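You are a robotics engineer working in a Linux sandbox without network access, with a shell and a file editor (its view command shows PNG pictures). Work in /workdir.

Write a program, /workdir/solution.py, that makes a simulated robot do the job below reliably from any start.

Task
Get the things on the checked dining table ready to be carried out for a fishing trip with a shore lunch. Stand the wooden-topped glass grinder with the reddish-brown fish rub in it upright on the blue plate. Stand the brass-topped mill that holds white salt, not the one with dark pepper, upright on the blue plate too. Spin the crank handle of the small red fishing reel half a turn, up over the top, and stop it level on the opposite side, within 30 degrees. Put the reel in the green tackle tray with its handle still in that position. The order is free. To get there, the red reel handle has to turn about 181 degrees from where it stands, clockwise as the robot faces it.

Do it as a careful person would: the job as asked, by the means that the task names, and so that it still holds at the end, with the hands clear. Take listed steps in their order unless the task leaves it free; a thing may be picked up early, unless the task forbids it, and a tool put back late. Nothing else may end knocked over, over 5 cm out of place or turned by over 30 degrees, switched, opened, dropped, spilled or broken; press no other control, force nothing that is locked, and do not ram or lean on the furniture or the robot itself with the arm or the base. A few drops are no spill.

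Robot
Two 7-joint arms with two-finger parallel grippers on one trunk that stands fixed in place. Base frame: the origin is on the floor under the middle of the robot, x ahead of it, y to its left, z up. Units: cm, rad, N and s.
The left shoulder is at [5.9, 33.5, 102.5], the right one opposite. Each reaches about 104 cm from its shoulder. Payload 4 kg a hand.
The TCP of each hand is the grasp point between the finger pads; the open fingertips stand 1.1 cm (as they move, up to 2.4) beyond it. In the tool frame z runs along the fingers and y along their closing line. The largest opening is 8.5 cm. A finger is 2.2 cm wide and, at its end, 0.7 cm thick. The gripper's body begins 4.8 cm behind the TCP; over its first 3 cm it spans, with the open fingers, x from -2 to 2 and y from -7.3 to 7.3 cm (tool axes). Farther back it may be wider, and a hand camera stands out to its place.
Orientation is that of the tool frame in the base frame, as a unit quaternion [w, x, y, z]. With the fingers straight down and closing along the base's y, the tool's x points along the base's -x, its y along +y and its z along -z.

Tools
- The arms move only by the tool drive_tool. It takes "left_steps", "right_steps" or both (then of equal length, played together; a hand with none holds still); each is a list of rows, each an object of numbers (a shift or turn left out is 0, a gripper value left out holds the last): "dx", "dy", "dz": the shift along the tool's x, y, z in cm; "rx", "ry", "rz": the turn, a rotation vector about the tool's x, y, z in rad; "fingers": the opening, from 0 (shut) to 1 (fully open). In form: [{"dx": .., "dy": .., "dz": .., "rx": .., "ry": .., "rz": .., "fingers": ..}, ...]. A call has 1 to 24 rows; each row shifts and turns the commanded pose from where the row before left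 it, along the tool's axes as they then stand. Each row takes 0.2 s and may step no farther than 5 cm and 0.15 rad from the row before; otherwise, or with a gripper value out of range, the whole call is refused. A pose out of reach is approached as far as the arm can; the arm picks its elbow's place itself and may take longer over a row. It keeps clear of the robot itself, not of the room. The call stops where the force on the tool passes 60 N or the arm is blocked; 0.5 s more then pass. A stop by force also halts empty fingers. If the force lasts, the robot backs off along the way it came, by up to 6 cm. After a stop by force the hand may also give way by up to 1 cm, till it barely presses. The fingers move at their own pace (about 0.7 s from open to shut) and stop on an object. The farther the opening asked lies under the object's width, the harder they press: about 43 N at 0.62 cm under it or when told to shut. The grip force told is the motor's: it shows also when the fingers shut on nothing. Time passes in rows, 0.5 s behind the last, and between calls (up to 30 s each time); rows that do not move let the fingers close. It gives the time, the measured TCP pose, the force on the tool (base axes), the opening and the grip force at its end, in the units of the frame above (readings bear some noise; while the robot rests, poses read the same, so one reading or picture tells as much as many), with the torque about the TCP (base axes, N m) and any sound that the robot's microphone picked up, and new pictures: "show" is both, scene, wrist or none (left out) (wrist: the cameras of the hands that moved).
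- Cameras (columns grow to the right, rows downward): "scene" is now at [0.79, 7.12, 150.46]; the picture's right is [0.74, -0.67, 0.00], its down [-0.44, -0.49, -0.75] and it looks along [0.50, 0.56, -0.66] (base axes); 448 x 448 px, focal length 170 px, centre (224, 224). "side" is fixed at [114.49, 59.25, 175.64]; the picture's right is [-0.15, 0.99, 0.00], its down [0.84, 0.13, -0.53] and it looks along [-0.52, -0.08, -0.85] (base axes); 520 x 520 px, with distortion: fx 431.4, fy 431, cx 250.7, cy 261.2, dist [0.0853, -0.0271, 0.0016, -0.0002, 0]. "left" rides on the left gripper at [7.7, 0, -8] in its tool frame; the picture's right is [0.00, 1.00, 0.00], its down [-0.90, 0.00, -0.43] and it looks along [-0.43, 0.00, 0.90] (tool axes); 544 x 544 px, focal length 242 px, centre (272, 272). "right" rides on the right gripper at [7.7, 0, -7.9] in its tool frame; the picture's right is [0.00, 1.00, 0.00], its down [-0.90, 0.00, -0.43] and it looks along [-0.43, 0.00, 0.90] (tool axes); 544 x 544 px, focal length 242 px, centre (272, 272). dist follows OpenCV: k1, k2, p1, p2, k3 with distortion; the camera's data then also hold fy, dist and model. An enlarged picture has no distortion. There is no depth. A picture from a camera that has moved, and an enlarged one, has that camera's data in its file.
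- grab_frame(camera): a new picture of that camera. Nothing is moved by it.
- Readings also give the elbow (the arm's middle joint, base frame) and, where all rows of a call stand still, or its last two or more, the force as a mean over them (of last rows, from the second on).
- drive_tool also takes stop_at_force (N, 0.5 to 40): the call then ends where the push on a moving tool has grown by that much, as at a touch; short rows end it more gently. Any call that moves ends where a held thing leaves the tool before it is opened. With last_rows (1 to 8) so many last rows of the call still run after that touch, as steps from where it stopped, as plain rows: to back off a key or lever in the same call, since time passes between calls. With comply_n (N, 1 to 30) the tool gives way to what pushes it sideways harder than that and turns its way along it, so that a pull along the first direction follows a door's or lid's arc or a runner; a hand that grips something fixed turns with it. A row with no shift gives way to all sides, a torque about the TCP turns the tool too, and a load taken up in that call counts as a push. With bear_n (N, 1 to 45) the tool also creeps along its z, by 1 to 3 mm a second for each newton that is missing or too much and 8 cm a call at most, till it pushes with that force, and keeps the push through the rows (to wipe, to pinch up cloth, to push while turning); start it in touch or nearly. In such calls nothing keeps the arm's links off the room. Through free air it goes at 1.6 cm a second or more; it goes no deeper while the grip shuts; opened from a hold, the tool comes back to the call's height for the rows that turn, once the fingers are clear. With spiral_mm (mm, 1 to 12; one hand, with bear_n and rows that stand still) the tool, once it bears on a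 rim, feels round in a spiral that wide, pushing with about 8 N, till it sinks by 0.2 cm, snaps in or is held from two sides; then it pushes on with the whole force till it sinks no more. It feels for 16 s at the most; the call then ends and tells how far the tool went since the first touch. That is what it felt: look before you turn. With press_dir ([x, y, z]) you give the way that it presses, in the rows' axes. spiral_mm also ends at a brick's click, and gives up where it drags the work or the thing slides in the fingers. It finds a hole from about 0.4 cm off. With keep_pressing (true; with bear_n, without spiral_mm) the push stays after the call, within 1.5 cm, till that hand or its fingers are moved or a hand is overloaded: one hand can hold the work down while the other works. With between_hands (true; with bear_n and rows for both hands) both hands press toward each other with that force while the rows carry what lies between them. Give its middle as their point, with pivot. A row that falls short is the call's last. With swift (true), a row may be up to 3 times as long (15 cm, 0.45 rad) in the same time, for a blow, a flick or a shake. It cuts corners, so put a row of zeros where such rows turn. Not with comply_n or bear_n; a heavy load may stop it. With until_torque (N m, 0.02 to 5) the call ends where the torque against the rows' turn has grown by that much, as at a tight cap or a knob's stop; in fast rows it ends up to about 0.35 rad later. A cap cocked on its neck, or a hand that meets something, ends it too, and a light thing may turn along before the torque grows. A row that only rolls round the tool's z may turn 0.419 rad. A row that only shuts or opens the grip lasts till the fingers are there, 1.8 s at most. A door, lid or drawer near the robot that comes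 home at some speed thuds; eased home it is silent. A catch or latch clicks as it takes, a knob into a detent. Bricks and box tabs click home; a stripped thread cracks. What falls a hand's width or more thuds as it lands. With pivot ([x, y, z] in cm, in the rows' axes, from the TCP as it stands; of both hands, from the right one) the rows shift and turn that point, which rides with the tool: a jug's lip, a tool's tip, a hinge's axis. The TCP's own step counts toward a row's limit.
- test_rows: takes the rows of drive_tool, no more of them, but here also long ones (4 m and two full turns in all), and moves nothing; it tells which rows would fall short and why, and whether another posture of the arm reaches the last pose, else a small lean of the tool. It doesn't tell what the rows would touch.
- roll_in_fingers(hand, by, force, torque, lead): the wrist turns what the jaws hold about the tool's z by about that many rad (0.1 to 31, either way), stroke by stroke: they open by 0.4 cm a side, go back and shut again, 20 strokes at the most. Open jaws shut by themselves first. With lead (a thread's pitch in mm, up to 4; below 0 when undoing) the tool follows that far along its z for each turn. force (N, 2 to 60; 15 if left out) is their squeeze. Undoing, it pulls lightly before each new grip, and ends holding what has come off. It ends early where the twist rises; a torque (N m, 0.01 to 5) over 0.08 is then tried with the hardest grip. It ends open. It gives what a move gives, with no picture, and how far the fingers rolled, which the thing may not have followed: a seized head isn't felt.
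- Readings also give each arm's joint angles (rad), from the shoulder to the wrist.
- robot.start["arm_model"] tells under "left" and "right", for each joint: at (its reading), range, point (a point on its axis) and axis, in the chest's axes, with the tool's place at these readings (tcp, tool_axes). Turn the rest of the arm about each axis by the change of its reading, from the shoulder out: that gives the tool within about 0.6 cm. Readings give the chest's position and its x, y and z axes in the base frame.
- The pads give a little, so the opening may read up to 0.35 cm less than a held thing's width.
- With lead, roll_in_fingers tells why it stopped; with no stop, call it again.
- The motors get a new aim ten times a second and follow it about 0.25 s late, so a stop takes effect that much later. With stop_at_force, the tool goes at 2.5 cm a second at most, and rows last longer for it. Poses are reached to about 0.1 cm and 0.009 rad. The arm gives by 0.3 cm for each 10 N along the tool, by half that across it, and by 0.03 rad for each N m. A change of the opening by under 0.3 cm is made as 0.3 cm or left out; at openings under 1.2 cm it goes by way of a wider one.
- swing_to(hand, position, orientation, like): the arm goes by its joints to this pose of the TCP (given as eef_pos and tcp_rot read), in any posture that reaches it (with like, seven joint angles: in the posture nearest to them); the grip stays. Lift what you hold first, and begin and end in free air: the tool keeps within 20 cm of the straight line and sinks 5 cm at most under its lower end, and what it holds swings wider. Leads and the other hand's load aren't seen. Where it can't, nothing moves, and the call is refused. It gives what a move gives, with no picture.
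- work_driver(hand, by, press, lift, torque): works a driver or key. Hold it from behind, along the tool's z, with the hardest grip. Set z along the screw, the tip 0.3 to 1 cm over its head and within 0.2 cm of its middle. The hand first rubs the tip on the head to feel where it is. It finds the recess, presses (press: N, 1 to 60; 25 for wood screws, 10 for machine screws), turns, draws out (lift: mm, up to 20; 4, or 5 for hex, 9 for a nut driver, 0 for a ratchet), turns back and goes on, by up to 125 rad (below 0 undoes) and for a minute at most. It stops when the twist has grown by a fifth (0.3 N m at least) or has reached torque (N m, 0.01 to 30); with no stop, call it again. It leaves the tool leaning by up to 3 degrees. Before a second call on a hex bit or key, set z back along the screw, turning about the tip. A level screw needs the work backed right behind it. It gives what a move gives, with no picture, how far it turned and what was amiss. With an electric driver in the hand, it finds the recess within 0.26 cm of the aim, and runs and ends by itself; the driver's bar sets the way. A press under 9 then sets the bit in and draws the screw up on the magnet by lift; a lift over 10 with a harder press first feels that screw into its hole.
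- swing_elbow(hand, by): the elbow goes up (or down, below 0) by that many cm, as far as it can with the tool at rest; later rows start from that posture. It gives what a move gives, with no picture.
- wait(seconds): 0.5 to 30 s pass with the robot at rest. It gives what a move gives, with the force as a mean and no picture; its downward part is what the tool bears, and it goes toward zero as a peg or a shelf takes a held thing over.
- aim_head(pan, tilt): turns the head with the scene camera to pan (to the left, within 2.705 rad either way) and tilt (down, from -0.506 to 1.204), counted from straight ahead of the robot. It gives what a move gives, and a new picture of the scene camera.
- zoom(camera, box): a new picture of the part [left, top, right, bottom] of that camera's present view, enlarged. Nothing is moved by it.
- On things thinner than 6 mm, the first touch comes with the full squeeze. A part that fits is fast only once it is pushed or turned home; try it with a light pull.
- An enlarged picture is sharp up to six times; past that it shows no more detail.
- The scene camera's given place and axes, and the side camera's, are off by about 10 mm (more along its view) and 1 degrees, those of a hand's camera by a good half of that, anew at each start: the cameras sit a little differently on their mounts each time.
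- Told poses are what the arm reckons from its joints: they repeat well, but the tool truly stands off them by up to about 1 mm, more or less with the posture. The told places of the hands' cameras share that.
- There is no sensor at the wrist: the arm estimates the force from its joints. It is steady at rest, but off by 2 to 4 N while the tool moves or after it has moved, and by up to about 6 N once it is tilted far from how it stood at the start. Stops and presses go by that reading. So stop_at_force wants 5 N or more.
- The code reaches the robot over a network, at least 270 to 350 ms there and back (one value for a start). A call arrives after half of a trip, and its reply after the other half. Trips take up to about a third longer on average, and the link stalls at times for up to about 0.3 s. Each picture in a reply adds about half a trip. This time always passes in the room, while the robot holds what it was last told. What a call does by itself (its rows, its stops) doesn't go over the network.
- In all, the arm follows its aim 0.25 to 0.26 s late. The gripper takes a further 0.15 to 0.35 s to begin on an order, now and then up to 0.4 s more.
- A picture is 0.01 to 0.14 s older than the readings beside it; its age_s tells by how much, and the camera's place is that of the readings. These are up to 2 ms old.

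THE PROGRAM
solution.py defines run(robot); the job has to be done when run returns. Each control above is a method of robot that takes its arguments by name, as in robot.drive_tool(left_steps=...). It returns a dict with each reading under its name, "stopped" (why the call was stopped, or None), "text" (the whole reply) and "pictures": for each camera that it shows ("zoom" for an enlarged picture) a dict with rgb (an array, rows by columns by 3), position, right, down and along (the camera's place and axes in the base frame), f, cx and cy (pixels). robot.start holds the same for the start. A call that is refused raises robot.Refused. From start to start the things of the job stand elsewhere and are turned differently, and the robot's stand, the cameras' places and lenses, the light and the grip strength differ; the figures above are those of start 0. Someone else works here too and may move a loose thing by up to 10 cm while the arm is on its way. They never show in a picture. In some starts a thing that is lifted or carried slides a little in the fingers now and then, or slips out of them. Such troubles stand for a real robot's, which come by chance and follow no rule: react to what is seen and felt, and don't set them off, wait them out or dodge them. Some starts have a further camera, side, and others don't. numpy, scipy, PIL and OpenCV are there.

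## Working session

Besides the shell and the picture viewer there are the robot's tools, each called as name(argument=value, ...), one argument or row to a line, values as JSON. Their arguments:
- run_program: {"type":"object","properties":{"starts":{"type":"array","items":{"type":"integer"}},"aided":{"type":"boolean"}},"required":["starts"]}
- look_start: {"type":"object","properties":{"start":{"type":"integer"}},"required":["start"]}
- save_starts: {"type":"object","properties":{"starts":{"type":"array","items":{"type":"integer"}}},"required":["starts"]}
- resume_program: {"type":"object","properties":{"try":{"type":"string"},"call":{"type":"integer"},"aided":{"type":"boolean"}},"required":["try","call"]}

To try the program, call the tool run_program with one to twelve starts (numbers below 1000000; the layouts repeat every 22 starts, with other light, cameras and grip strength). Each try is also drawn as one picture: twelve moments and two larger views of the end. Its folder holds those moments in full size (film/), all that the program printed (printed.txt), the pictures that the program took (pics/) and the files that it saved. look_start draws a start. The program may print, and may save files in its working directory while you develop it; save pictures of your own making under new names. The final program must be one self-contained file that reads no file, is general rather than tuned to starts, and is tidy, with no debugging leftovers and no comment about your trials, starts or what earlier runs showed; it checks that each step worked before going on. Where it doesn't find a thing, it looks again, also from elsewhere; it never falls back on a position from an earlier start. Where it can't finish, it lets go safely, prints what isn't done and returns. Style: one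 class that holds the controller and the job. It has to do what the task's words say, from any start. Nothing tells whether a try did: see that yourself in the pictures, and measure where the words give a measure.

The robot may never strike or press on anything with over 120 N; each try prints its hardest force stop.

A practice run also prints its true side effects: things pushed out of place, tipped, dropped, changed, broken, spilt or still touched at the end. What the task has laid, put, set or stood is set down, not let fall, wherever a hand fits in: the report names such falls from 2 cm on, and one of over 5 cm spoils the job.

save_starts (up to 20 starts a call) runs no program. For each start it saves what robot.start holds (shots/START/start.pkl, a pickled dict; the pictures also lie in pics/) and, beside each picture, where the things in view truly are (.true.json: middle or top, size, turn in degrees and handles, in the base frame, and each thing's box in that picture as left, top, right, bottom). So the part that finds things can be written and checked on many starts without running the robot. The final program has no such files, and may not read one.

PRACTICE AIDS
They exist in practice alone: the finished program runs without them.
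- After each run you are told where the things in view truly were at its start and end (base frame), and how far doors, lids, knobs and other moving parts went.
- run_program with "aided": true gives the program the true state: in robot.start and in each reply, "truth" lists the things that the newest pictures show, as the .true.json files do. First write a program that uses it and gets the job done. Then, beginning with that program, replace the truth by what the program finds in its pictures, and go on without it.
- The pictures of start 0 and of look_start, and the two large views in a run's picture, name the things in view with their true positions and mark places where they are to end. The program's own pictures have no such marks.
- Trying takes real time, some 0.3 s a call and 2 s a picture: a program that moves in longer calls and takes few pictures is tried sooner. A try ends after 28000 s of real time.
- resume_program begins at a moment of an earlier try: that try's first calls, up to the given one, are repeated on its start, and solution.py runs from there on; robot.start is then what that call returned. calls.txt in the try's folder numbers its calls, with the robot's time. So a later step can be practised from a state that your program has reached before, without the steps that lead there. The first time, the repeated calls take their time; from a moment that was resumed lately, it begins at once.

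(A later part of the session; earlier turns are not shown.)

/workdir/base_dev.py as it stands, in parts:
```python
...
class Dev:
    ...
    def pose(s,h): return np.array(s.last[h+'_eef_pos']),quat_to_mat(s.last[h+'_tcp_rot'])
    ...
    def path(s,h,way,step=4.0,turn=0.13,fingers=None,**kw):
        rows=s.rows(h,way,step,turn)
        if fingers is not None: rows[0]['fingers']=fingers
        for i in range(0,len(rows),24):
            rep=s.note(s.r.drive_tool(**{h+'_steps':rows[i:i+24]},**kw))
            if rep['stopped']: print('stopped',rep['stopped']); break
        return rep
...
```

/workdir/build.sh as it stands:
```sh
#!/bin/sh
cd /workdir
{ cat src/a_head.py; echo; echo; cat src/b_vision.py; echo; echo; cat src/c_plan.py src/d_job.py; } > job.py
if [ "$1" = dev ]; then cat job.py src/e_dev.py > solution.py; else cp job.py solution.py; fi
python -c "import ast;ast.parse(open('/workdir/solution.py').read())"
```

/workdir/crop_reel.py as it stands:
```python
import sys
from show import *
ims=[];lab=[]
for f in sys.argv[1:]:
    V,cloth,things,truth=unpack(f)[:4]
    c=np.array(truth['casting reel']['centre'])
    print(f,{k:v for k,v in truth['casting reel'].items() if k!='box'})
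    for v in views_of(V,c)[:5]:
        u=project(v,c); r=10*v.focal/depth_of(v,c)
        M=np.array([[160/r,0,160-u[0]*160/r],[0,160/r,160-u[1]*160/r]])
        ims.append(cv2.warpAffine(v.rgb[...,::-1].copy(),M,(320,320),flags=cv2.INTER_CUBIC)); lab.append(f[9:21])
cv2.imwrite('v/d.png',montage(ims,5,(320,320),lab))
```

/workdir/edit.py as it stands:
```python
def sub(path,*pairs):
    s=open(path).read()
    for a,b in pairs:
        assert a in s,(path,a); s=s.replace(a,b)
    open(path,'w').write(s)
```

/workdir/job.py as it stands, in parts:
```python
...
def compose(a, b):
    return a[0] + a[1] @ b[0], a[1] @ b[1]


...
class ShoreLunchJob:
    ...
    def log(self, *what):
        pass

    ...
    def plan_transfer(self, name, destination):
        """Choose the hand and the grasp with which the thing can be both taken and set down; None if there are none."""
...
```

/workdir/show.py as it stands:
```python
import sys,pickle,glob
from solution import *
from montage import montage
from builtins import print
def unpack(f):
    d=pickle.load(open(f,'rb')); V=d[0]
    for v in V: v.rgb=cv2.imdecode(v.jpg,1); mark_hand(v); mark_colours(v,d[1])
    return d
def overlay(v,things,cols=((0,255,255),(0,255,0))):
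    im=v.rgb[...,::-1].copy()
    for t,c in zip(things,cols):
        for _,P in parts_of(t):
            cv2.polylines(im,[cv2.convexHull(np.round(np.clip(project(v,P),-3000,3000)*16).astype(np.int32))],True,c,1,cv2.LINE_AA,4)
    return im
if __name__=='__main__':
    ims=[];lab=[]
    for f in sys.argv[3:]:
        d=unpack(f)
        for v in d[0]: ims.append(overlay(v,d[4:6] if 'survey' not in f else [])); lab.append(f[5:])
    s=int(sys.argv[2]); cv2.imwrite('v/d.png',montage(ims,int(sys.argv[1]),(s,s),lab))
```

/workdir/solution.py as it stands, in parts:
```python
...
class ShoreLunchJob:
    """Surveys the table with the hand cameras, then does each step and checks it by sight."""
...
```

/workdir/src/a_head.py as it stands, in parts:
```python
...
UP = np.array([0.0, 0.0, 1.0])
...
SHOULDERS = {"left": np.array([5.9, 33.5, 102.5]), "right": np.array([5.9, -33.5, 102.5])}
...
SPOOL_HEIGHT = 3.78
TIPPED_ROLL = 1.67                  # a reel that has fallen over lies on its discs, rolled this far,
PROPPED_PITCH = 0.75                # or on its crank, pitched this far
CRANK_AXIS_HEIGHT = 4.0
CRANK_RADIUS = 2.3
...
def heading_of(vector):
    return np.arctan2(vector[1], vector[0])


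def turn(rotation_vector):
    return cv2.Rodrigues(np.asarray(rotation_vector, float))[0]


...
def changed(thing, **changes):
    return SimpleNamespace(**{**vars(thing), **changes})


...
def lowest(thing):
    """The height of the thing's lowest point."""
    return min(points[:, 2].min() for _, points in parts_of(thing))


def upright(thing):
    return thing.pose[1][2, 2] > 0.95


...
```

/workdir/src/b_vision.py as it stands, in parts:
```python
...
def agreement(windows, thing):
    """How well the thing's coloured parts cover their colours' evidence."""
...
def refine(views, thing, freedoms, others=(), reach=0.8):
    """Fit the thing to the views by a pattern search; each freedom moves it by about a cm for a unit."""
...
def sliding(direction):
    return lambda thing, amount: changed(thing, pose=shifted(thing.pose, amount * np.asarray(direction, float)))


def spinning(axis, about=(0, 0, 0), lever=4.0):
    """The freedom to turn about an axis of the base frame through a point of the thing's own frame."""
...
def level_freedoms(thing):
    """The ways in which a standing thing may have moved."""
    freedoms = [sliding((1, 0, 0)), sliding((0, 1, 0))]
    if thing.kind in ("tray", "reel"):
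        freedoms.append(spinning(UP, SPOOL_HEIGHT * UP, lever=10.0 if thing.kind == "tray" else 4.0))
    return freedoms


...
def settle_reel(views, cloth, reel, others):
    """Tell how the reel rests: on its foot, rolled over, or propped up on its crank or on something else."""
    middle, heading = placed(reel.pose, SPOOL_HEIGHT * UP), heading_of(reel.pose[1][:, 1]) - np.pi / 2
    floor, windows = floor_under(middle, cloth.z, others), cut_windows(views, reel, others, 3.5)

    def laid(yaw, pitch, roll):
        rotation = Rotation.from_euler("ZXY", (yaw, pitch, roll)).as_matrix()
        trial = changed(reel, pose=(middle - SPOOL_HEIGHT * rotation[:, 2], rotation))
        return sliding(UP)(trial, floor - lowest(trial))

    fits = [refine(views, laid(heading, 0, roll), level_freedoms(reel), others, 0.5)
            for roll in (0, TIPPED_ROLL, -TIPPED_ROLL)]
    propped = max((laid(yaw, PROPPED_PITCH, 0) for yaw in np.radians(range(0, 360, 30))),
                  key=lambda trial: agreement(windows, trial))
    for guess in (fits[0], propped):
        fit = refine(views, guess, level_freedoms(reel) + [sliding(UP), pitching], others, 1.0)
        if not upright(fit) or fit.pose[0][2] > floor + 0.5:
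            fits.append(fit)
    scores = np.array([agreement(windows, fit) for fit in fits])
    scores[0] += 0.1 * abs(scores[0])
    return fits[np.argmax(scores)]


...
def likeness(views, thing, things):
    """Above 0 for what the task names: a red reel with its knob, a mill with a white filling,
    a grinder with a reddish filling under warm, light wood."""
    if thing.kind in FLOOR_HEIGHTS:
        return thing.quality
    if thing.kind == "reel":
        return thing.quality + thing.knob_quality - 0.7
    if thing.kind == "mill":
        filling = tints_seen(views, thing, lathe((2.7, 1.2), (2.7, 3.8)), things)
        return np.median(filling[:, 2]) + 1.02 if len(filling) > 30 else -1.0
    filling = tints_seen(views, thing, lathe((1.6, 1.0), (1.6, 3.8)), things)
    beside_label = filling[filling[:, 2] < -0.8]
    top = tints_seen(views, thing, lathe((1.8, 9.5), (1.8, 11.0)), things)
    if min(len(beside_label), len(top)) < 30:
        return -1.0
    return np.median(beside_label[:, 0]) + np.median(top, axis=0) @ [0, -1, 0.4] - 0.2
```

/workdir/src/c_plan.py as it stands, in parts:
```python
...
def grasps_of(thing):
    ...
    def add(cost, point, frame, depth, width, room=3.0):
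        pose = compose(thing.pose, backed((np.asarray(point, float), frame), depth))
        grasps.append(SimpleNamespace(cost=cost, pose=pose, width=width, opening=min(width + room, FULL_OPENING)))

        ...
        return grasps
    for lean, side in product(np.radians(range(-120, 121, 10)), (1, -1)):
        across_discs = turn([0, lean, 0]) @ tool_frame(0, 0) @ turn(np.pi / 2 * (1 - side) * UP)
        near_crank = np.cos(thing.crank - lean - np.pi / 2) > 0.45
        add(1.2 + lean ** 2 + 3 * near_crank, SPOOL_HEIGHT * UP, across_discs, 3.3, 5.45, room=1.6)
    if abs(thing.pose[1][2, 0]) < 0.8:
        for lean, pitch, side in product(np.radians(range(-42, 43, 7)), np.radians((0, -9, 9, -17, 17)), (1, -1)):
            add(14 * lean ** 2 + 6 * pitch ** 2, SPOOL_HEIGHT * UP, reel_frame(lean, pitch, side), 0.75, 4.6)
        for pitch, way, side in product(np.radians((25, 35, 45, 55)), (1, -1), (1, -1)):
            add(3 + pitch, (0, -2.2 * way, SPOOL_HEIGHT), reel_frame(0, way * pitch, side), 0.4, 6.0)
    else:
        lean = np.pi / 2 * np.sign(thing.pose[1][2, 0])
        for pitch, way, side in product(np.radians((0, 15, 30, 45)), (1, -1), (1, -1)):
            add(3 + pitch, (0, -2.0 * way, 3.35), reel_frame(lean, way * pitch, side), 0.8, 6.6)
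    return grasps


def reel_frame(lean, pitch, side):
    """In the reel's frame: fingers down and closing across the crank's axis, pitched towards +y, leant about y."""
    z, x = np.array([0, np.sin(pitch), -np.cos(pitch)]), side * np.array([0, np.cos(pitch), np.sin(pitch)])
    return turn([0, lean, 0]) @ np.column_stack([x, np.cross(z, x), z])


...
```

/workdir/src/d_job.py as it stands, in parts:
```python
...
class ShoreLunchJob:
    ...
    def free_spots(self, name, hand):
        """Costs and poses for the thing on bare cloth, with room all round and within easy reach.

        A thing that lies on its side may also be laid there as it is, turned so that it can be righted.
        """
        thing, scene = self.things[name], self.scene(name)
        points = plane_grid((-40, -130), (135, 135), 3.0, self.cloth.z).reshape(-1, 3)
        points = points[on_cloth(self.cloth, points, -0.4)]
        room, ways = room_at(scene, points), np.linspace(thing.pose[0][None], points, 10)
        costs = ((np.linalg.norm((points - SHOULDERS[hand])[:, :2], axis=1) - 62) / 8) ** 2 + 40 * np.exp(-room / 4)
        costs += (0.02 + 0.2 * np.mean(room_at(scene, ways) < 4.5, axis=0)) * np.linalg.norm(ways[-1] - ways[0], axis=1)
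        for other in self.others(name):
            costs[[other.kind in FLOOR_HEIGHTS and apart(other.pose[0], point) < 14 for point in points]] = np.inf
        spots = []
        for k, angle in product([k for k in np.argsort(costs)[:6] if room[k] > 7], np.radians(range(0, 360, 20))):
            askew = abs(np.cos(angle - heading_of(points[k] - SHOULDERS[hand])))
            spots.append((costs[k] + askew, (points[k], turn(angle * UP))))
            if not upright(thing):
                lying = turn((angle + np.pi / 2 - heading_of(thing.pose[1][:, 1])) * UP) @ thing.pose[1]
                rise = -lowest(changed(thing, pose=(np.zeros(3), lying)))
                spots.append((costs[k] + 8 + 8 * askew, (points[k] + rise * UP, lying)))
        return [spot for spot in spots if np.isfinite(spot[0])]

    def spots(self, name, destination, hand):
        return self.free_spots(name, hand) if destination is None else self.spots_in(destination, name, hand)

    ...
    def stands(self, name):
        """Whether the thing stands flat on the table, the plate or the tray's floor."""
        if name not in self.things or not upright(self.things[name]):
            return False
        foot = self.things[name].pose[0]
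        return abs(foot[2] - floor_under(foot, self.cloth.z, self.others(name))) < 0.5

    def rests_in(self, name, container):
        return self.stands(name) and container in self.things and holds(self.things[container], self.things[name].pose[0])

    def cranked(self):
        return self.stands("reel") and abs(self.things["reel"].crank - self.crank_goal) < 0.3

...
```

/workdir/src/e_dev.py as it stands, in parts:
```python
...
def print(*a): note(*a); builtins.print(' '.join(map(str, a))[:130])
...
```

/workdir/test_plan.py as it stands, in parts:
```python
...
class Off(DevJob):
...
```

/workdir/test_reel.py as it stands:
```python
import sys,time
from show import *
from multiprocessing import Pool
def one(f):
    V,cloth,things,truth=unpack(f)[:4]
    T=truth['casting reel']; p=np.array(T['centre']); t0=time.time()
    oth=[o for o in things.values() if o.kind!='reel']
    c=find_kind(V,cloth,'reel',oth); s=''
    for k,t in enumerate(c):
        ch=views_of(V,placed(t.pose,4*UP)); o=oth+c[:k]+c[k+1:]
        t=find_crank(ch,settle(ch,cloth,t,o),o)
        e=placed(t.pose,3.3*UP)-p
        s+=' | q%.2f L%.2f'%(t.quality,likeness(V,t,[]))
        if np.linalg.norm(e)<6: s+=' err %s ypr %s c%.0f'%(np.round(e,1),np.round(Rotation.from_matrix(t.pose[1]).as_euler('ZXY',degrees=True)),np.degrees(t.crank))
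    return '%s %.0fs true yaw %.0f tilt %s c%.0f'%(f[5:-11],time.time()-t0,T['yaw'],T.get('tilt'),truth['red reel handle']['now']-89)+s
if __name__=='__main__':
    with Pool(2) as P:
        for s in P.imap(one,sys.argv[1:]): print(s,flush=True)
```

```bash
cd /workdir && grep -v "^      [mgpt]" runs/023_start66/log.txt | sed -n '/STRESS/,$p' | cut -c1-170 | head -12; grep -v "^      [mgpt]" runs/023_start69/log.txt | sed -n '/STRESS/,$p' | cut -c1-170 | head -34; f66=$(ls runs/023_start66/*survey.pkl | sed -n 3p); echo $f66; python crop_reel.py $f66 runs/023_start69/128_survey.pkl runs/023_start72/142_survey.pkl
```

```text
STRESS drop at -0.5 outside
Looking anew, since the left hand didn't get there (the held thing left the tool).
#165 317s survey clutter 4839
      reel [87.8 40.5 79.7] q 0.55 yaw -31 TIPPED p0 r96 crank 190 kq 0.51 ERR [-2.84  1.71  3.7 ] true 194
#165 317s plan reel None None
#197 383s survey clutter 4725
      reel [87.8 40.5 79.7] q 0.51 yaw -30 TIPPED p-0 r96 crank 190 kq 0.54 ERR [-2.81  1.69  3.7 ] true 194
#197 383s plan reel None None
#227 443s survey clutter 3973
      reel [87.8 40.5 79.7] q 0.54 yaw -30 TIPPED p0 r96 crank 192 kq 0.53 ERR [-2.81  1.65  3.7 ] true 194
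#227 443s plan reel None None
#255 505s survey clutter 4055
STRESS drop at -2.7 outside
Looking anew, since the right hand didn't get there (the held thing left the tool).
#128 244s survey clutter 4213
#128 244s survey MISSING ['reel']
#158 308s survey clutter 4041
      reel [ 89.4 -36.6  78.2] q 0.76 yaw -1 TIPPED p48 r0 crank 170 kq 0.54 ERR [0.04 2.56 1.84] true 163
#159 308s plan reel None right cost 12.6 w 4.6 [ 89.  -39.9  81.3] tilt 46 head 49 -> [ 64.9 -24.6  80.4] tilt 29 head -79
#161 334s track reel [ 89.6 -36.5  78.2] q 0.82 yaw -3 TIPPED p48 r0 crank 170 kq 0.37 ERR [0.19 2.7  1.84] true 163 moved 0.20
#163 338s track reel [ 89.5 -36.5  78.2] q 0.83 yaw -2 TIPPED p48 r0 crank 170 kq 0.13 ERR [0.13 2.7  1.84] true 163 moved 0.05
#165 341s track reel [ 89.4 -36.4  78.2] q 0.73 yaw 0 TIPPED p48 r0 crank 170 kq 0.00 ERR [0.03 2.82 1.84] true 163 moved 0.16
#188 371s down reel stopped in row 11 (r -0.18
#191 375s track reel [ 65.2 -24.8  76. ] q 0.80 yaw -59 crank 170 kq 0.29 ERR [ 0.15  0.12 -0.01] true 166 moved 0.27
#225 430s survey clutter 3941
      reel [ 65.  -24.9  76. ] q 0.70 yaw -60 crank 164 kq 0.54 ERR [ 0.   -0.01 -0.01] true 166
#226 430s plan reel tray right cost 3.0 w 5.5 [ 63.7 -22.7  81.9] tilt 50 head -60 -> [ 93.1 -42.6  82.3] tilt 50 head 12
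#228 459s track reel [ 65.  -25.1  76. ] q 0.74 yaw -58 crank 164 kq 0.44 ERR [ 0.   -0.24 -0.01] true 166 moved 0.23
#230 463s track reel [ 64.9 -25.1  76. ] q 0.79 yaw -59 crank 164 kq 0.56 ERR [-0.08 -0.16 -0.01] true 166 moved 0.11
#232 466s track reel [ 64.9 -25.1  76. ] q 0.79 yaw -59 crank 164 kq 0.58 ERR [-0.11 -0.16 -0.01] true 166 moved 0.04
#239 474s container tray [ 95.9 -42.7  76. ] q 0.92 yaw -237 ERR [ 0.33 -0.45 -0.01] unmoved 0.90 moved 0.71
#241 477s container tray [ 95.8 -42.6  76. ] q 0.92 yaw -237 ERR [ 0.25 -0.41 -0.01] unmoved 0.90 moved 0.64
#257 499s down reel stopped in row 11 (r -0.03
#260 502s track reel [ 95.9 -42.   76.4] q 0.72 yaw 12 crank 164 kq 0.61 ERR [ 0.29  0.02 -0.01] true 166 moved 0.35
#292 554s survey clutter 4622
      reel [ 95.6 -41.9  76.4] q 0.43 yaw 12 crank 162 kq 0.62 ERR [ 0.03  0.06 -0.01] true 166
#292 554s crank plan None
#293 554s plan reel None right cost 5.1 w 5.5 [ 93.2 -42.5  82.3] tilt 50 head 12 -> [ 66.7 -54.2  81.9] tilt 50 head 60
#295 579s track reel [ 95.8 -41.9  76.4] q 0.70 yaw 12 crank 162 kq 0.64 ERR [ 0.18  0.06 -0.01] true 166 moved 0.15
#297 583s track reel [ 95.7 -42.   76.4] q 0.77 yaw 11 crank 162 kq 0.65 ERR [ 0.14 -0.02 -0.01] true 166 moved 0.08
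#299 586s track reel [ 95.8 -42.   76.4] q 0.79 yaw 11 crank 162 kq 0.66 ERR [ 0.18 -0.02 -0.01] true 166 moved 0.04
#324 620s down reel stopped in row 10 (r -0.0
#327 624s track reel [ 64.9 -64.   76. ] q 0.76 yaw 40 crank 162 kq 0.50 ERR [ 0.02  0.1  -0.01] true 167 moved 0.08
#328 624s crank plan right cost 2.8 pitch 0 side -1 [-66. -18.]
#330 630s track reel [ 64.9 -64.3  76. ] q 0.81 yaw 40 crank 162 kq 0.62 ERR [ 0.02 -0.24 -0.01] true 167 moved 0.34
#334 636s track reel [ 65.  -64.4  76. ] q 0.74 yaw 41 crank 162 kq 0.56 ERR [ 0.06 -0.35 -0.01] true 167 moved 0.12
runs/023_start66/165_survey.pkl
runs/023_start66/165_survey.pkl {'name': 'casting reel', 'centre': [90.6, 38.8, 79.5], 'size': [6.6, 5.6, 6.7], 'yaw': 150.0, 'tilt': 94, 'foot_top_z': [76.0, 83.0]}
runs/023_start69/128_survey.pkl {'name': 'casting reel', 'centre': [89.4, -39.2, 80.7], 'size': [6.6, 5.6, 6.7], 'yaw': -5.0, 'tilt': 49, 'foot_top_z': [76.4, 85.0]}
runs/023_start72/142_survey.pkl {'name': 'casting reel', 'centre': [85.0, -17.3, 78.8], 'size': [6.6, 5.6, 6.7], 'yaw': 2.0, 'tilt': 90, 'foot_top_z': [76.0, 81.6]}
```

View /workdir/v/d.png

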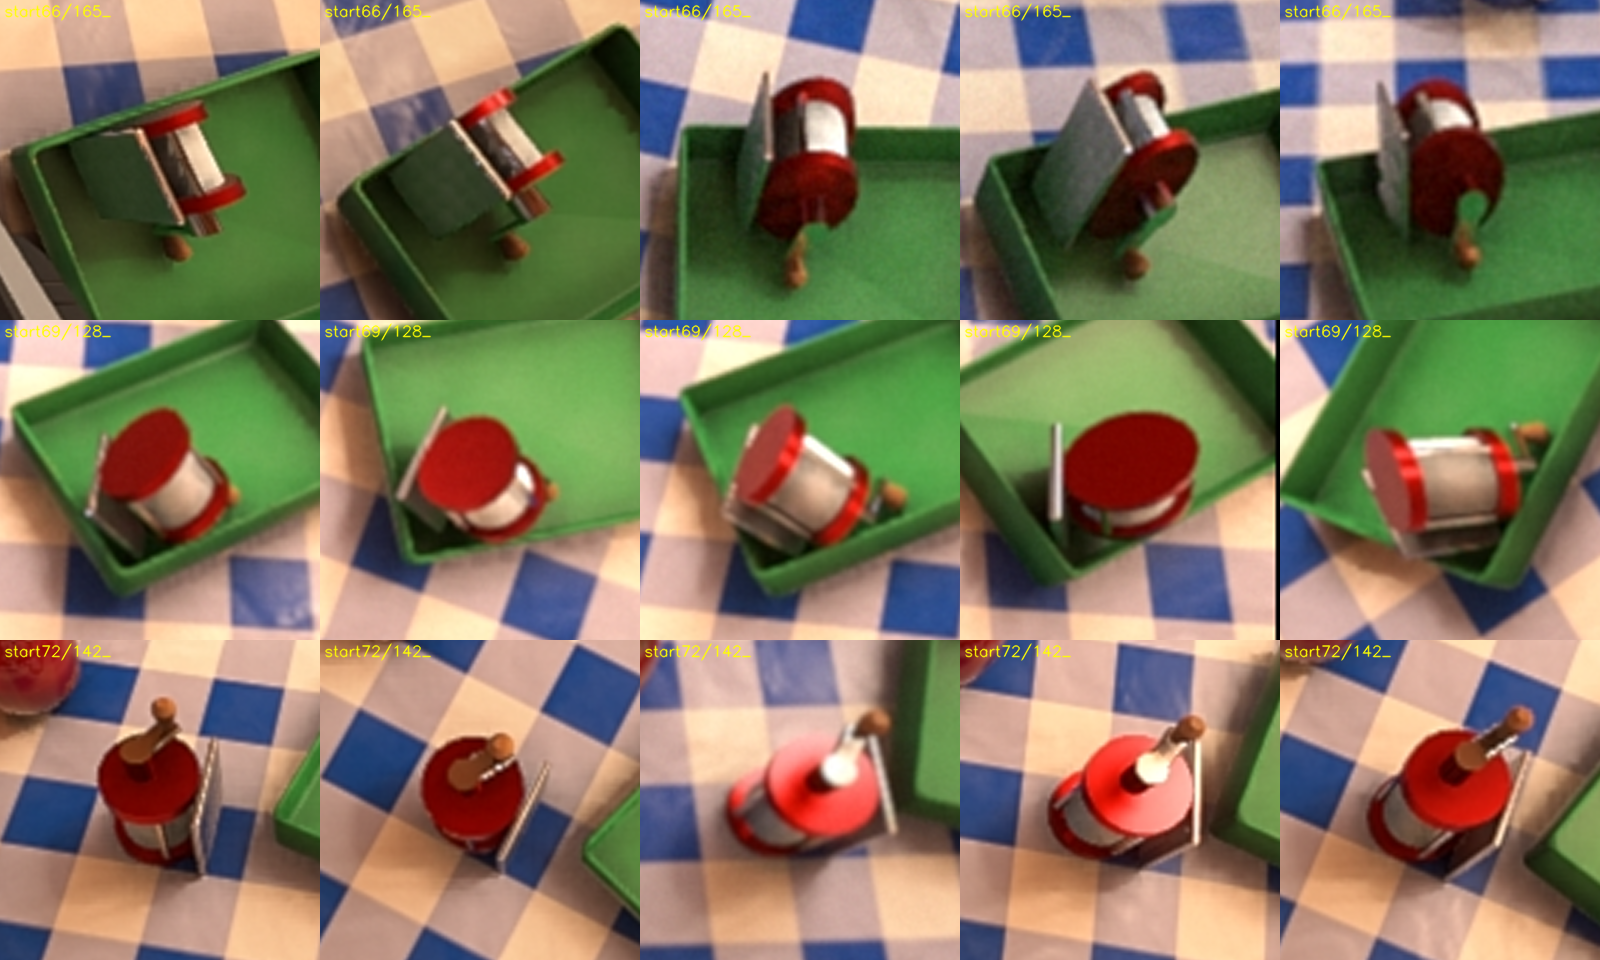

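```bash
cd /workdir && cat > /tmp/e.py <<'EOF'
import sys; sys.path.insert(0,'/workdir')
from edit import sub
sub('/workdir/src/a_head.py',
('''PROPPED_PITCH = 0.75                # or on its crank, pitched this far
''','''FALLEN_PITCHES = (0.75, -1.57)      # or is pitched this far, onto its crank or onto its other side
'''))
sub('/workdir/src/b_vision.py',
('''    propped = max((laid(yaw, PROPPED_PITCH, 0) for yaw in np.radians(range(0, 360, 30))),
                  key=lambda trial: agreement(windows, trial))
    for guess in (fits[0], propped):
        fit = refine(views, guess, level_freedoms(reel) + [sliding(UP), pitching], others, 1.0)
''','''    for pitch in (0, *FALLEN_PITCHES):
        fit = laid(heading, pitch, 0)
        for reach in (1.0, 0.5):
            spun = spinning(UP, SPOOL_HEIGHT * UP, lever=1.0)
            fit = max((spun(fit, yaw) for yaw in np.radians(range(0, 360, 20))), key=lambda trial: agreement(windows, trial))
            fit = refine(views, fit, level_freedoms(reel) + [sliding(UP), pitching], others, reach)
'''),
('''        if not upright(fit) or fit.pose[0][2] > floor + 0.5:''','''        if lowest(fit) > floor - 1.0 and (not upright(fit) or fit.pose[0][2] > floor + 0.5):'''))
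sub('/workdir/src/c_plan.py',
('''        for pitch, way, side in product(np.radians((25, 35, 45, 55)), (1, -1), (1, -1)):
            add(3 + pitch, (0, -2.2 * way, SPOOL_HEIGHT), reel_frame(0, way * pitch, side), 0.4, 6.0)
''','''        for pitch, way, side in product(np.radians(range(25, 90, 10)), (1, -1), (1, -1)):
            add(3 + pitch, (0, -2.2 * way, SPOOL_HEIGHT), reel_frame(0, way * pitch, side), 1.0 - 0.8 * pitch, 6.0)
'''),
('''        lean = np.pi / 2 * np.sign(thing.pose[1][2, 0])
        for pitch, way, side in product(np.radians((0, 15, 30, 45)), (1, -1), (1, -1)):
            add(3 + pitch, (0, -2.0 * way, 3.35), reel_frame(lean, way * pitch, side), 0.8, 6.6)
''','''        for aslant, pitch, way, side in product((0, -0.2, 0.2), np.radians(range(0, 61, 15)), (1, -1), (1, -1)):
            frame = reel_frame(np.pi / 2 * np.sign(thing.pose[1][2, 0]) + aslant, way * pitch, side)
            add(3 + pitch + 10 * abs(aslant), (0, -2.0 * way, 3.35), frame, 0.8, 6.6)
'''))
sub('/workdir/src/d_job.py',
('''            askew = abs(np.cos(angle - heading_of(points[k] - SHOULDERS[hand])))
            spots.append((costs[k] + askew, (points[k], turn(angle * UP))))
            if not upright(thing):
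                lying = turn((angle + np.pi / 2 - heading_of(thing.pose[1][:, 1])) * UP) @ thing.pose[1]
                rise = -lowest(changed(thing, pose=(np.zeros(3), lying)))
                spots.append((costs[k] + 8 + 8 * askew, (points[k] + rise * UP, lying)))
''','''            outward = np.cos(angle - heading_of(points[k] - SHOULDERS[hand]))
            spots.append((costs[k] + abs(outward), (points[k], turn(angle * UP))))
            if not upright(thing):
                lying = turn((angle - heading_of(thing.pose[1][:, 2])) * UP) @ thing.pose[1]
                rise = -lowest(changed(thing, pose=(np.zeros(3), lying)))
                spots.append((costs[k] + 18 + 10 * outward, (points[k] + rise * UP, lying)))
'''),
('''        A thing that lies on its side may also be laid there as it is, turned so that it can be righted.''',
'''        A thing that lies on its side may also be laid there as it is, top towards the robot, to be righted from there.'''),
('''        return self.stands("reel") and abs(self.things["reel"].crank - self.crank_goal) < 0.3''',
'''        leeway = 0.3 if self.rests_in("reel", "tray") else 0.2
        return self.stands("reel") and abs(self.things["reel"].crank - self.crank_goal) < leeway'''))
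EOF
python /tmp/e.py && ./build.sh dev && python test_reel.py $(ls runs/023_start72/*survey.pkl | sed -n '2,7p') runs/023_start69/{128,158}_survey.pkl runs/023_start66/165_survey.pkl $(for s in 57 58 60 63 56; do ls runs/019_start$s/*survey.pkl | sed -n '2p'; done) | cut -c1-150; cat test_plan.py
```

```text
023_start72/142 17s true yaw 2 tilt 90 c214 | q0.53 L0.30 err [-0.1 -0.1 -0.1] ypr [ -6. -90.  -0.] c204 | q0.31 L-0.33
023_start72/172 19s true yaw 2 tilt 90 c214 | q0.61 L0.44 err [-0.1 -0.1  0. ] ypr [-179.  -89. -180.] c210 | q0.30 L-0.29 | q0.32 L-0.33
023_start72/204 23s true yaw 2 tilt 90 c214 | q0.60 L0.34 err [-0.1 -0.2 -0. ] ypr [175. -89. 180.] c207 | q0.41 L-0.17 | q0.47 L-0.19
023_start72/234 20s true yaw 2 tilt 90 c214 | q0.53 L0.30 err [-0.1 -0.2 -0. ] ypr [ 175.  -89. -180.] c205 | q0.31 L-0.34
023_start72/262 20s true yaw 2 tilt 90 c214 | q0.53 L0.29 err [-0.1 -0.2 -0.1] ypr [ 175.  -90. -180.] c204 | q0.31 L-0.32
023_start72/292 20s true yaw 2 tilt 90 c214 | q0.61 L0.45 err [-0.1 -0.2 -0. ] ypr [-180.  -88. -180.] c212 | q0.30 L-0.28 | q0.49 L-0.14
023_start69/128 21s true yaw -5 tilt 49 c163 | q0.77 L0.61 err [ 0.1  0.1 -0.3] ypr [-4. 47. -0.] c166 | q0.30 L-0.36
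023_start69/158 20s true yaw -5 tilt 49 c163 | q0.76 L0.56 err [ 0.1  0.1 -0.4] ypr [-3. 47. -0.] c172 | q0.29 L-0.40
023_start66/165 19s true yaw 150 tilt 94 c194 | q0.55 L0.35 err [-0.   0.  -0.1] ypr [-31.   0.  96.] c190 | q0.21 L-0.40
019_start57/162 24s true yaw 1 tilt 49 c164 | q0.82 L0.64 err [-0.   0.2 -0.3] ypr [ 2. 47.  0.] c162 | q0.50 L-0.15 | q0.41 L-0.29
019_start58/087 21s true yaw 96 tilt 45 c-7 | q0.80 L0.30 err [-0.   0.  -0.2] ypr [91. 44.  0.] c-6 | q0.32 L-0.31
019_start60/149 18s true yaw 171 tilt 41 c204 | q0.73 L0.36 err [ 0.  -0.1 -0.5] ypr [161.  36.   0.] c222 | q0.32 L-0.27
019_start63/129 21s true yaw -149 tilt 38 c198 | q0.80 L0.73 err [ 0.1 -0.1 -0.3] ypr [-147.   38.    0.] c198 | q0.38 L-0.29
019_start56/135 21s true yaw 48 tilt 24 c215 | q0.68 L0.45 err [ 0.  -0.  -0.3] ypr [49. -1.  0.] c235 | q0.38 L-0.23
import sys,time,pickle,glob
import solution as S
from show import *
S.note=lambda *a: __import__('builtins').print(*a)
import builtins; print=builtins.print
class Fake:
    class Refused(Exception): pass
    def __init__(s): s.start={'head pan, tilt':[0,0],'time':0}
class Off(DevJob):
    def __init__(s,f,refind=False):
        super().__init__(Fake()); d=unpack(f); s.V,s.cloth,s.things,s.truth,s.clutter,s.mounts=d
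        s.direction=0.7 if s.truth['enamel plate']['centre'][1]>70 else 0; s.k=0; s.crank_goal=np.pi
        if refind: s.survey(0)
    def clear(s,h=None): pass
    def drive(s,*a,**k): pass
    def picture(s,h): s.k+=1; return s.V[(s.k-1)%len(s.V)]
    def tool(s,h): return survey_poses(h,s.direction)[0]
    def reaches(s,h,r): return True
    def keep(s,*a): pass
if __name__=='__main__':
  for f in sys.argv[1:]:
    print('=====',f); j=Off(f,'start6' in f and '024' not in f); t0=time.time()
    p=j.plan_cranking(); j.log('crank plan',p)
    if p is None: j.log('plan','reel',None,j.plan_transfer('reel',None))
    j.things['reel']=changed(j.things['reel'],crank=np.pi)
    j.log('plan','reel','tray',j.plan_transfer('reel','tray')); print('   t',round(time.time()-t0,1))
```

```bash
cd /workdir && sed -i 's/thing.knob_quality - 0.7/thing.knob_quality - 0.77/' src/b_vision.py && ./build.sh dev && cat > test_plan2.py <<'EOF'
from test_plan import *
from multiprocessing import Pool
def one(f):
    j=Off(f,True); t0=time.time(); print('=====',f)
    for _ in range(3):
        p=j.plan_transfer('reel',None); j.log('plan','reel',None,p)
        if p is None: break
        j.things['reel']=changed(j.things['reel'],pose=compose(p.put,p.grip))
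        print('   ->',np.round(Rotation.from_matrix(j.things['reel'].pose[1]).as_euler('ZXY',degrees=True)),round(time.time()-t0))
        if upright(j.things['reel']): break
for f in sys.argv[1:]: one(f)
EOF
python test_plan2.py runs/023_start66/165_survey.pkl runs/023_start72/142_survey.pkl runs/023_start69/128_survey.pkl runs/019_start59/147_survey.pkl runs/019_start61/120_survey.pkl 2>&1 | grep -v Warn | cut -c1-170
```

```text
===== runs/023_start66/165_survey.pkl
#0 0s plan reel None left cost 20.3 w 6.6 [89.3 36.6 79.9] tilt 45 head 54 -> [61.  45.3 79.5] tilt 45 head -76
   -> [-160.   -0.   96.] 1
#0 0s plan reel None left cost 5.5 w 5.5 [59.7 42.1 81.6] tilt 36 head 20 -> [64.5 41.2 81.4] tilt 60 head 80
   -> [80.  0.  0.] 3
===== runs/023_start72/142_survey.pkl
#0 0s plan reel None left cost 11.1 w 4.6 [ 84.5 -16.3  78.9] tilt 81 head -61 -> [64.6 -1.3 80.4] tilt 36 head 35
   -> [20.  0.  0.] 0
===== runs/023_start69/128_survey.pkl
#0 0s plan reel None right cost 12.2 w 4.6 [ 89.1 -39.9  81.3] tilt 45 head 45 -> [ 64.9 -21.6  80.4] tilt 29 head -79
   -> [-60.  -0.   0.] 1
===== runs/019_start59/147_survey.pkl
#0 0s plan reel None right cost 4.6 w 5.5 [ 61.4 -26.7  80.3] tilt 66 head -74 -> [ 65.3 -17.6  82.6] tilt 30 head 100
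   -> [100.   0.   0.] 1
===== runs/019_start61/120_survey.pkl
#0 0s plan reel None right cost 4.1 w 5.5 [ 65.  -31.2  80.3] tilt 66 head -81 -> [ 65.3 -17.6  82.6] tilt 30 head 100
   -> [100.   0.   0.] 1
```

```bash
cd /workdir && ./build.sh dev && cat src/f_stress.py >> solution.py; grep swing_to runs/023_start66/calls.txt | head -6; grep swing_to runs/023_start72/calls.txt | head -5
```

```text
2 11.4 s swing_to
4 17.7 s swing_to
76 163.1 s swing_to
135 274.8 s swing_to
151 297.9 s swing_to
167 339.5 s swing_to
2 8.1 s swing_to
4 15.7 s swing_to
114 226.3 s swing_to
158 306.9 s swing_to
174 344.4 s swing_to
```

resume_program(
  try="runs/023_start66",
  call=135,
  aided=true,
)

```text
start 66: the program ran to its end; ended at 772 s after 238 calls; force stops 0; side effects: none; picture: runs/024_start66/film.png
truly, at the start (base frame, cm): spice grinder middle [55.0, 65.7, 81.8], turned 151.0 degrees; enamel plate middle [21.0, 89.9, 77.1], turned -137.0 degrees; brass salt mill middle [48.6, 91.2, 82.7], turned 37.0 degrees; red reel handle middle [56.3, 49.1, 80.0], turned to 88.9 degrees (shut 0.0, open 360.0); casting reel middle [59.0, 52.7, 79.3], turned -26.0 degrees; sorting tray middle [90.9, 32.9, 77.5], turned -32.0 degrees; pack of napkins middle [64.1, 77.7, 87.4], turned 42.0 degrees; pack of napkins middle [62.8, 79.0, 87.4], turned 42.0 degrees; candle glass middle [68.2, 66.1, 79.6], turned 45.0 degrees; napkin holder middle [62.2, 78.3, 84.5], turned 42.0 degrees; salt grinder middle [57.7, 85.4, 81.8], turned 65.0 degrees
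truly, at the end (base frame, cm): spice grinder middle [55.0, 65.7, 81.8], turned 151.0 degrees; enamel plate middle [21.0, 89.9, 77.1], turned -137.0 degrees; brass salt mill middle [48.6, 91.2, 82.7], turned 37.0 degrees; red reel handle middle [94.4, 29.7, 80.3], turned to 272.7 degrees (shut 0.0, open 360.0); casting reel middle [91.1, 32.8, 79.7], turned 36.0 degrees; sorting tray middle [91.0, 33.0, 77.5], turned -32.0 degrees; brass pepper mill middle [54.3, 95.6, 82.7], turned 37.0 degrees; mill stand middle [51.4, 93.4, 77.0], turned 37.0 degrees; salt grinder middle [57.7, 85.4, 81.8], turned 65.0 degrees; pack of napkins middle [62.8, 79.0, 87.4], turned 42.0 degrees; pepper grinder middle [61.5, 89.7, 81.8], turned 65.0 degrees; pack of napkins middle [64.1, 77.7, 87.4], turned 42.0 degrees
truly, parts that move: red reel handle turns from 0 (shut) to 360 (open) degrees: 88.9 at the start, 88.9 to 287.1 on the way, 272.7 at the end
All is done.
```

resume_program(
  try="runs/023_start72",
  call=114,
  aided=true,
)

```text
start 72: the program ran to its end; ended at 922 s after 333 calls; force stops 0; side effects: none; picture: runs/025_start72/film.png
truly, at the start (base frame, cm): spice grinder middle [79.5, 11.0, 81.8], turned -128.0 degrees; enamel plate middle [73.1, 40.6, 77.1], turned 140.0 degrees; brass salt mill middle [98.8, 26.8, 82.7], turned -8.0 degrees; red reel handle middle [70.1, -1.8, 80.0], turned to 88.9 degrees (shut 0.0, open 360.0); casting reel middle [67.8, 2.1, 79.3], turned 42.0 degrees; sorting tray middle [89.5, -37.0, 77.5], turned -107.0 degrees
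truly, at the end (base frame, cm): spice grinder middle [79.5, 11.0, 81.8], turned -128.0 degrees; enamel plate middle [73.1, 40.6, 77.1], turned 140.0 degrees; brass salt mill middle [98.8, 26.8, 82.7], turned -8.0 degrees; red reel handle middle [89.5, -41.5, 80.4], turned to 269.5 degrees (shut 0.0, open 360.0); casting reel middle [89.7, -36.9, 79.7], turned -13.0 degrees; sorting tray middle [89.5, -37.0, 77.5], turned -107.0 degrees; crankbait lure middle [88.0, -56.0, 77.1], turned -18.0 degrees; crankbait lure middle [87.9, -62.8, 77.1], turned -22.0 degrees
truly, parts that move: red reel handle turns from 0 (shut) to 360 (open) degrees: 88.9 at the start, 88.9 to 309 on the way, 269.5 at the end
Looking anew, since the left hand didn't get there (stopped in row 4 (left hand): the force on the tool changed by as much as was 
Looking anew, since the left hand didn't get there (stopped in row 1 (left hand): the force on the tool changed by as much as was 
Looking anew, since the left hand didn't get there (stopped in row 5 (left hand): the force on the tool changed by as much as was 
Looking anew, since the left hand didn't get there (stopped in row 4 (left hand): the force on the tool changed by as much as was 
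All is done.
```

```bash
cd /workdir; grep -v "^      [mgpt]" runs/025_start72/log.txt | cut -c1-200 | head -48
```

```text
#32 272s survey clutter 4063
      reel [ 84.8 -20.8  78.8] q 0.58 yaw -182 TIPPED p-89 r-180 crank 209 kq 0.45 ERR [-0.19 -3.51  2.85] true 214
#33 272s plan reel None left cost 10.3 w 4.6 [ 84.5 -16.4  78.9] tilt 82 head -57 -> [64.6 -1.3 80.4] tilt 36 head 35
#35 308s track reel [ 85.1 -20.8  78.8] q 0.77 yaw -180 TIPPED p-89 r-180 crank 209 kq 0.51 ERR [ 0.07 -3.51  2.85] true 214 moved 0.25
Looking anew, since the left hand didn't get there (stopped in row 4 (left hand): the force on the tool changed by as much as was asked; the commanded pose now lies on the row's line, as far along as 
#68 362s survey clutter 4067
      reel [ 84.6 -20.8  78.8] q 0.59 yaw -186 TIPPED p-89 r180 crank 206 kq 0.46 ERR [-0.43 -3.49  2.85] true 214
#69 362s plan reel None left cost 11.2 w 4.6 [ 84.6 -16.4  78.9] tilt 82 head -61 -> [64.6 -1.3 80.4] tilt 36 head 35
#71 394s track reel [ 84.8 -20.8  78.8] q 0.65 yaw -183 TIPPED p-89 r180 crank 206 kq 0.49 ERR [-0.17 -3.5   2.85] true 214 moved 0.25
#73 397s track reel [ 84.6 -20.7  78.8] q 0.65 yaw -187 TIPPED p-89 r180 crank 206 kq 0.53 ERR [-0.39 -3.41  2.85] true 214 moved 0.23
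Looking anew, since the left hand didn't get there (stopped in row 1 (left hand): the force on the tool changed by as much as was asked; the commanded pose now lies on the row's line, as far along as 
#108 451s survey clutter 3512
      reel [ 84.5 -20.8  78.8] q 0.60 yaw -186 TIPPED p-89 r-180 crank 204 kq 0.54 ERR [-0.47 -3.49  2.85] true 214
#111 475s plan reel None left cost 11.4 w 4.6 [ 84.6 -16.4  78.9] tilt 82 head -61 -> [64.6 -1.3 80.4] tilt 36 head 35
#113 481s track reel [ 84.7 -20.8  78.8] q 0.65 yaw -185 TIPPED p-89 r-180 crank 204 kq 0.43 ERR [-0.25 -3.53  2.85] true 214 moved 0.22
Looking anew, since the left hand didn't get there (stopped in row 5 (left hand): the force on the tool changed by as much as was asked; the commanded pose now lies on the row's line, as far along as 
#148 537s survey clutter 4265
      reel [ 84.3 -20.8  79. ] q 0.66 yaw -189 TIPPED p-89 r-180 crank 204 kq 0.41 ERR [-0.74 -3.53  3.  ] true 214
#151 560s plan reel None left cost 12.8 w 4.6 [ 84.4 -16.5  79. ] tilt 82 head -57 -> [64.6 -4.3 80.3] tilt 43 head 33
#153 565s track reel [ 84.7 -20.7  79. ] q 0.72 yaw -184 TIPPED p-89 r-180 crank 204 kq 0.44 ERR [-0.35 -3.38  3.  ] true 214 moved 0.42
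Looking anew, since the left hand didn't get there (stopped in row 4 (left hand): the force on the tool changed by as much as was asked; the commanded pose now lies on the row's line, as far along as 
#186 619s survey clutter 3994
      reel [ 84.6 -20.8  78.8] q 0.57 yaw -186 TIPPED p-89 r-180 crank 207 kq 0.46 ERR [-0.41 -3.52  2.82] true 214
#187 619s plan reel None left cost 11.4 w 4.6 [ 84.6 -16.4  78.9] tilt 74 head -61 -> [64.6 -4.2 80.4] tilt 38 head 28
#189 650s track reel [ 84.6 -20.8  78.8] q 0.62 yaw -188 TIPPED p-89 r-180 crank 207 kq 0.57 ERR [-0.4  -3.51  2.82] true 214 moved 0.02
#191 654s track reel [ 84.7 -20.8  78.8] q 0.55 yaw -184 TIPPED p-89 r-180 crank 207 kq 0.56 ERR [-0.26 -3.53  2.82] true 214 moved 0.14
#193 657s track reel [ 84.8 -20.8  78.8] q 0.59 yaw -184 TIPPED p-89 r-180 crank 207 kq 0.58 ERR [-0.19 -3.53  2.82] true 214 moved 0.08
#208 679s down reel stopped in row 9 (le 0.17
#211 683s track reel [65.1 -4.1 76. ] q 0.79 yaw -1 crank 207 kq 0.48 ERR [ 0.01 -0.01 -0.01] true 220 moved 0.16
#243 733s survey clutter 3969
      reel [65.1 -4.1 76. ] q 0.70 yaw 0 crank 212 kq 0.56 ERR [-0.01  0.01 -0.01] true 220
#244 733s crank plan right cost 1.8 pitch 0 side 1 [-60.   0.]
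#246 764s track reel [65.1 -3.9 76. ] q 0.82 yaw 0 crank 212 kq 0.60 ERR [-0.01  0.19 -0.01] true 220 moved 0.19
#250 770s track reel [65.  -3.9 76. ] q 0.80 yaw 2 crank 212 kq 0.46 ERR [-0.08  0.16 -0.01] true 220 moved 0.08
#250 770s crank [65.1 -3.9 76. ] q 0.80 yaw 2 crank 221 kq 0.57 ERR [-0.01  0.16 -0.01] true 220
#253 778s knob 1.43 26.3
#254 782s stroke -0.71 [0.9, -1.3, -1.2]
#259 791s track reel [65.3 -3.9 76. ] q 0.82 yaw 1 crank 180 kq 0.51 ERR [-0.12  0.06 -0.01] true 180 moved 0.19
#259 791s crank [65.3 -3.9 76. ] q 0.82 yaw 1 crank 177 kq 0.54 ERR [-0.12  0.06 -0.01] true 180
#261 796s plan reel tray right cost 1.9 w 5.5 [63.2 -4.  82.3] tilt 40 head 1 -> [ 87.5 -36.6  82.7] tilt 40 head -12
#263 802s track reel [65.3 -4.2 76. ] q 0.75 yaw 1 crank 177 kq 0.61 ERR [-0.08 -0.17 -0.01] true 180 moved 0.23
#265 806s track reel [65.4 -4.1 76. ] q 0.82 yaw 0 crank 177 kq 0.66 ERR [-0.04 -0.13 -0.01] true 180 moved 0.05
#267 810s track reel [65.4 -4.1 76. ] q 0.84 yaw 0 crank 177 kq 0.64 ERR [-0.04 -0.13 -0.01] true 180 moved 0.00
#274 817s container tray [ 89.5 -37.6  76. ] q 0.87 yaw 74 ERR [ 0.04 -0.6  -0.01] unmoved 0.88 moved 0.60
#294 844s down reel stopped in row 11 (r -0.0
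#297 848s track reel [ 89.5 -37.   76.4] q 0.73 yaw -10 crank 177 kq 0.63 ERR [-0.16 -0.1  -0.01] true 180 moved 0.00
#331 899s survey clutter 3624
      reel [ 89.7 -36.9  76.4] q 0.47 yaw -14 crank 165 kq 0.63 ERR [-0.03 -0.04 -0.01] true 180
```

```bash
cd /workdir && cp solution.py /tmp/stress_solution.py && ./build.sh dev && cat >> solution.py <<'EOF'

def run(robot):
    job = ShoreLunchJob(robot)
    tool = job.tool('left')
    builtins.print(np.round(tool[0],1), np.round(tool[1][:,2],2))
    for d in (1.5,)*7:
        r = robot.drive_tool(left_steps=[{'dz': d}], stop_at_force=12)
        builtins.print(np.round(r['left_eef_pos'],1), r['left_force'], r['left_moment'], r['left_elbow'], r['left_joint angles'], (r['stopped'] or '')[:40])
        if r['stopped']: break
EOF
sed -n 33,38p runs/025_start72/calls.txt; sed -n 146,151p runs/025_start72/calls.txt
```

```text
33 79.7 s test_rows
34 84.5 s drive_tool
35 84.8 s grab_frame
36 86.6 s drive_tool
37 86.9 s grab_frame
38 90.4 s drive_tool
146 272.0 s grab_frame
147 302.4 s test_rows
148 308.2 s drive_tool
149 308.4 s grab_frame
150 312.3 s drive_tool
151 314.5 s drive_tool
```

resume_program(
  try="runs/025_start72",
  call=149,
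  aided=true,
)

```text
start 72: the program ran to its end; ended at 315 s after 4 calls; force stops 0; side effects: casting reel was let fall 3 cm into its place; picture: runs/026_start72/film.png
truly, at the start (base frame, cm): spice grinder middle [79.5, 11.0, 81.8], turned -128.0 degrees; enamel plate middle [73.1, 40.6, 77.1], turned 140.0 degrees; brass salt mill middle [98.8, 26.8, 82.7], turned -8.0 degrees; red reel handle middle [70.1, -1.8, 80.0], turned to 88.9 degrees (shut 0.0, open 360.0); casting reel middle [67.8, 2.1, 79.3], turned 42.0 degrees; sorting tray middle [89.5, -37.0, 77.5], turned -107.0 degrees
truly, at the end (base frame, cm): spice grinder middle [79.5, 11.0, 81.8], turned -128.0 degrees; enamel plate middle [73.1, 40.6, 77.1], turned 140.0 degrees; brass salt mill middle [98.8, 26.8, 82.7], turned -8.0 degrees; red reel handle middle [85.8, -17.1, 83.2], turned to 303.3 degrees (shut 0.0, open 360.0); casting reel middle [85.0, -17.3, 78.8], turned 2.0 degrees; sorting tray middle [89.5, -37.0, 77.5], turned -107.0 degrees; candle glass middle [95.0, -4.9, 79.6], turned 0.0 degrees; pack of napkins middle [100.3, 6.2, 87.4], turned -3.0 degrees; pack of napkins middle [100.3, 8.1, 87.4], turned -3.0 degrees; napkin holder middle [99.3, 8.0, 84.5], turned -3.0 degrees; salt grinder middle [101.2, 16.2, 81.8], turned 20.0 degrees; pepper grinder middle [106.9, 16.6, 81.8], turned 20.0 degrees; crankbait lure middle [88.0, -56.0, 77.1], turned -18.0 degrees; crankbait lure middle [87.9, -62.8, 77.1], turned -22.0 degrees; mill stand middle [102.4, 26.3, 77.0], turned -8.0 degrees; enamel mug middle [117.3, -38.6, 80.1], turned -160.0 degrees
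truly, parts that move: red reel handle turns from 0 (shut) to 360 (open) degrees: 88.9 at the start, 88.9 to 303.3 on the way, 303.3 at the end
[78.4 -7.4 80.4] [ 0.54 -0.83 -0.14]
[79.2 -8.6 80.2] [-0.3, 0.5, -0.4] [-0.37, 0.09, -0.23] [44.39, 42.5, 88.2] [-0.213, 1.932, -1.585, 1.15, 0.632, 0.04, 1.278] 
[80.1 -9.9 80. ] [-1.1, 0.9, 0.1] [-0.28, -0.14, -0.01] [44.8, 40.92, 88.11] [-0.171, 1.934, -1.609, 1.093, 0.635, 0.059, 1.281] 
[ 80.9 -10.9  79.9] [-2.8, 1.8, 2.9] [0.21, 0.07, 0.2] [45.19, 39.42, 88.4] [-0.131, 1.927, -1.621, 1.037, 0.634, 0.075, 1.279] 
[ 81.8 -12.   79.8] [-0.7, 0.5, -2.2] [-0.47, -0.34, -0.03] [45.49, 37.8, 88.78] [-0.091, 1.916, -1.632, 0.981, 0.632, 0.091, 1.274] stopped in row 1 (left hand): the force
```

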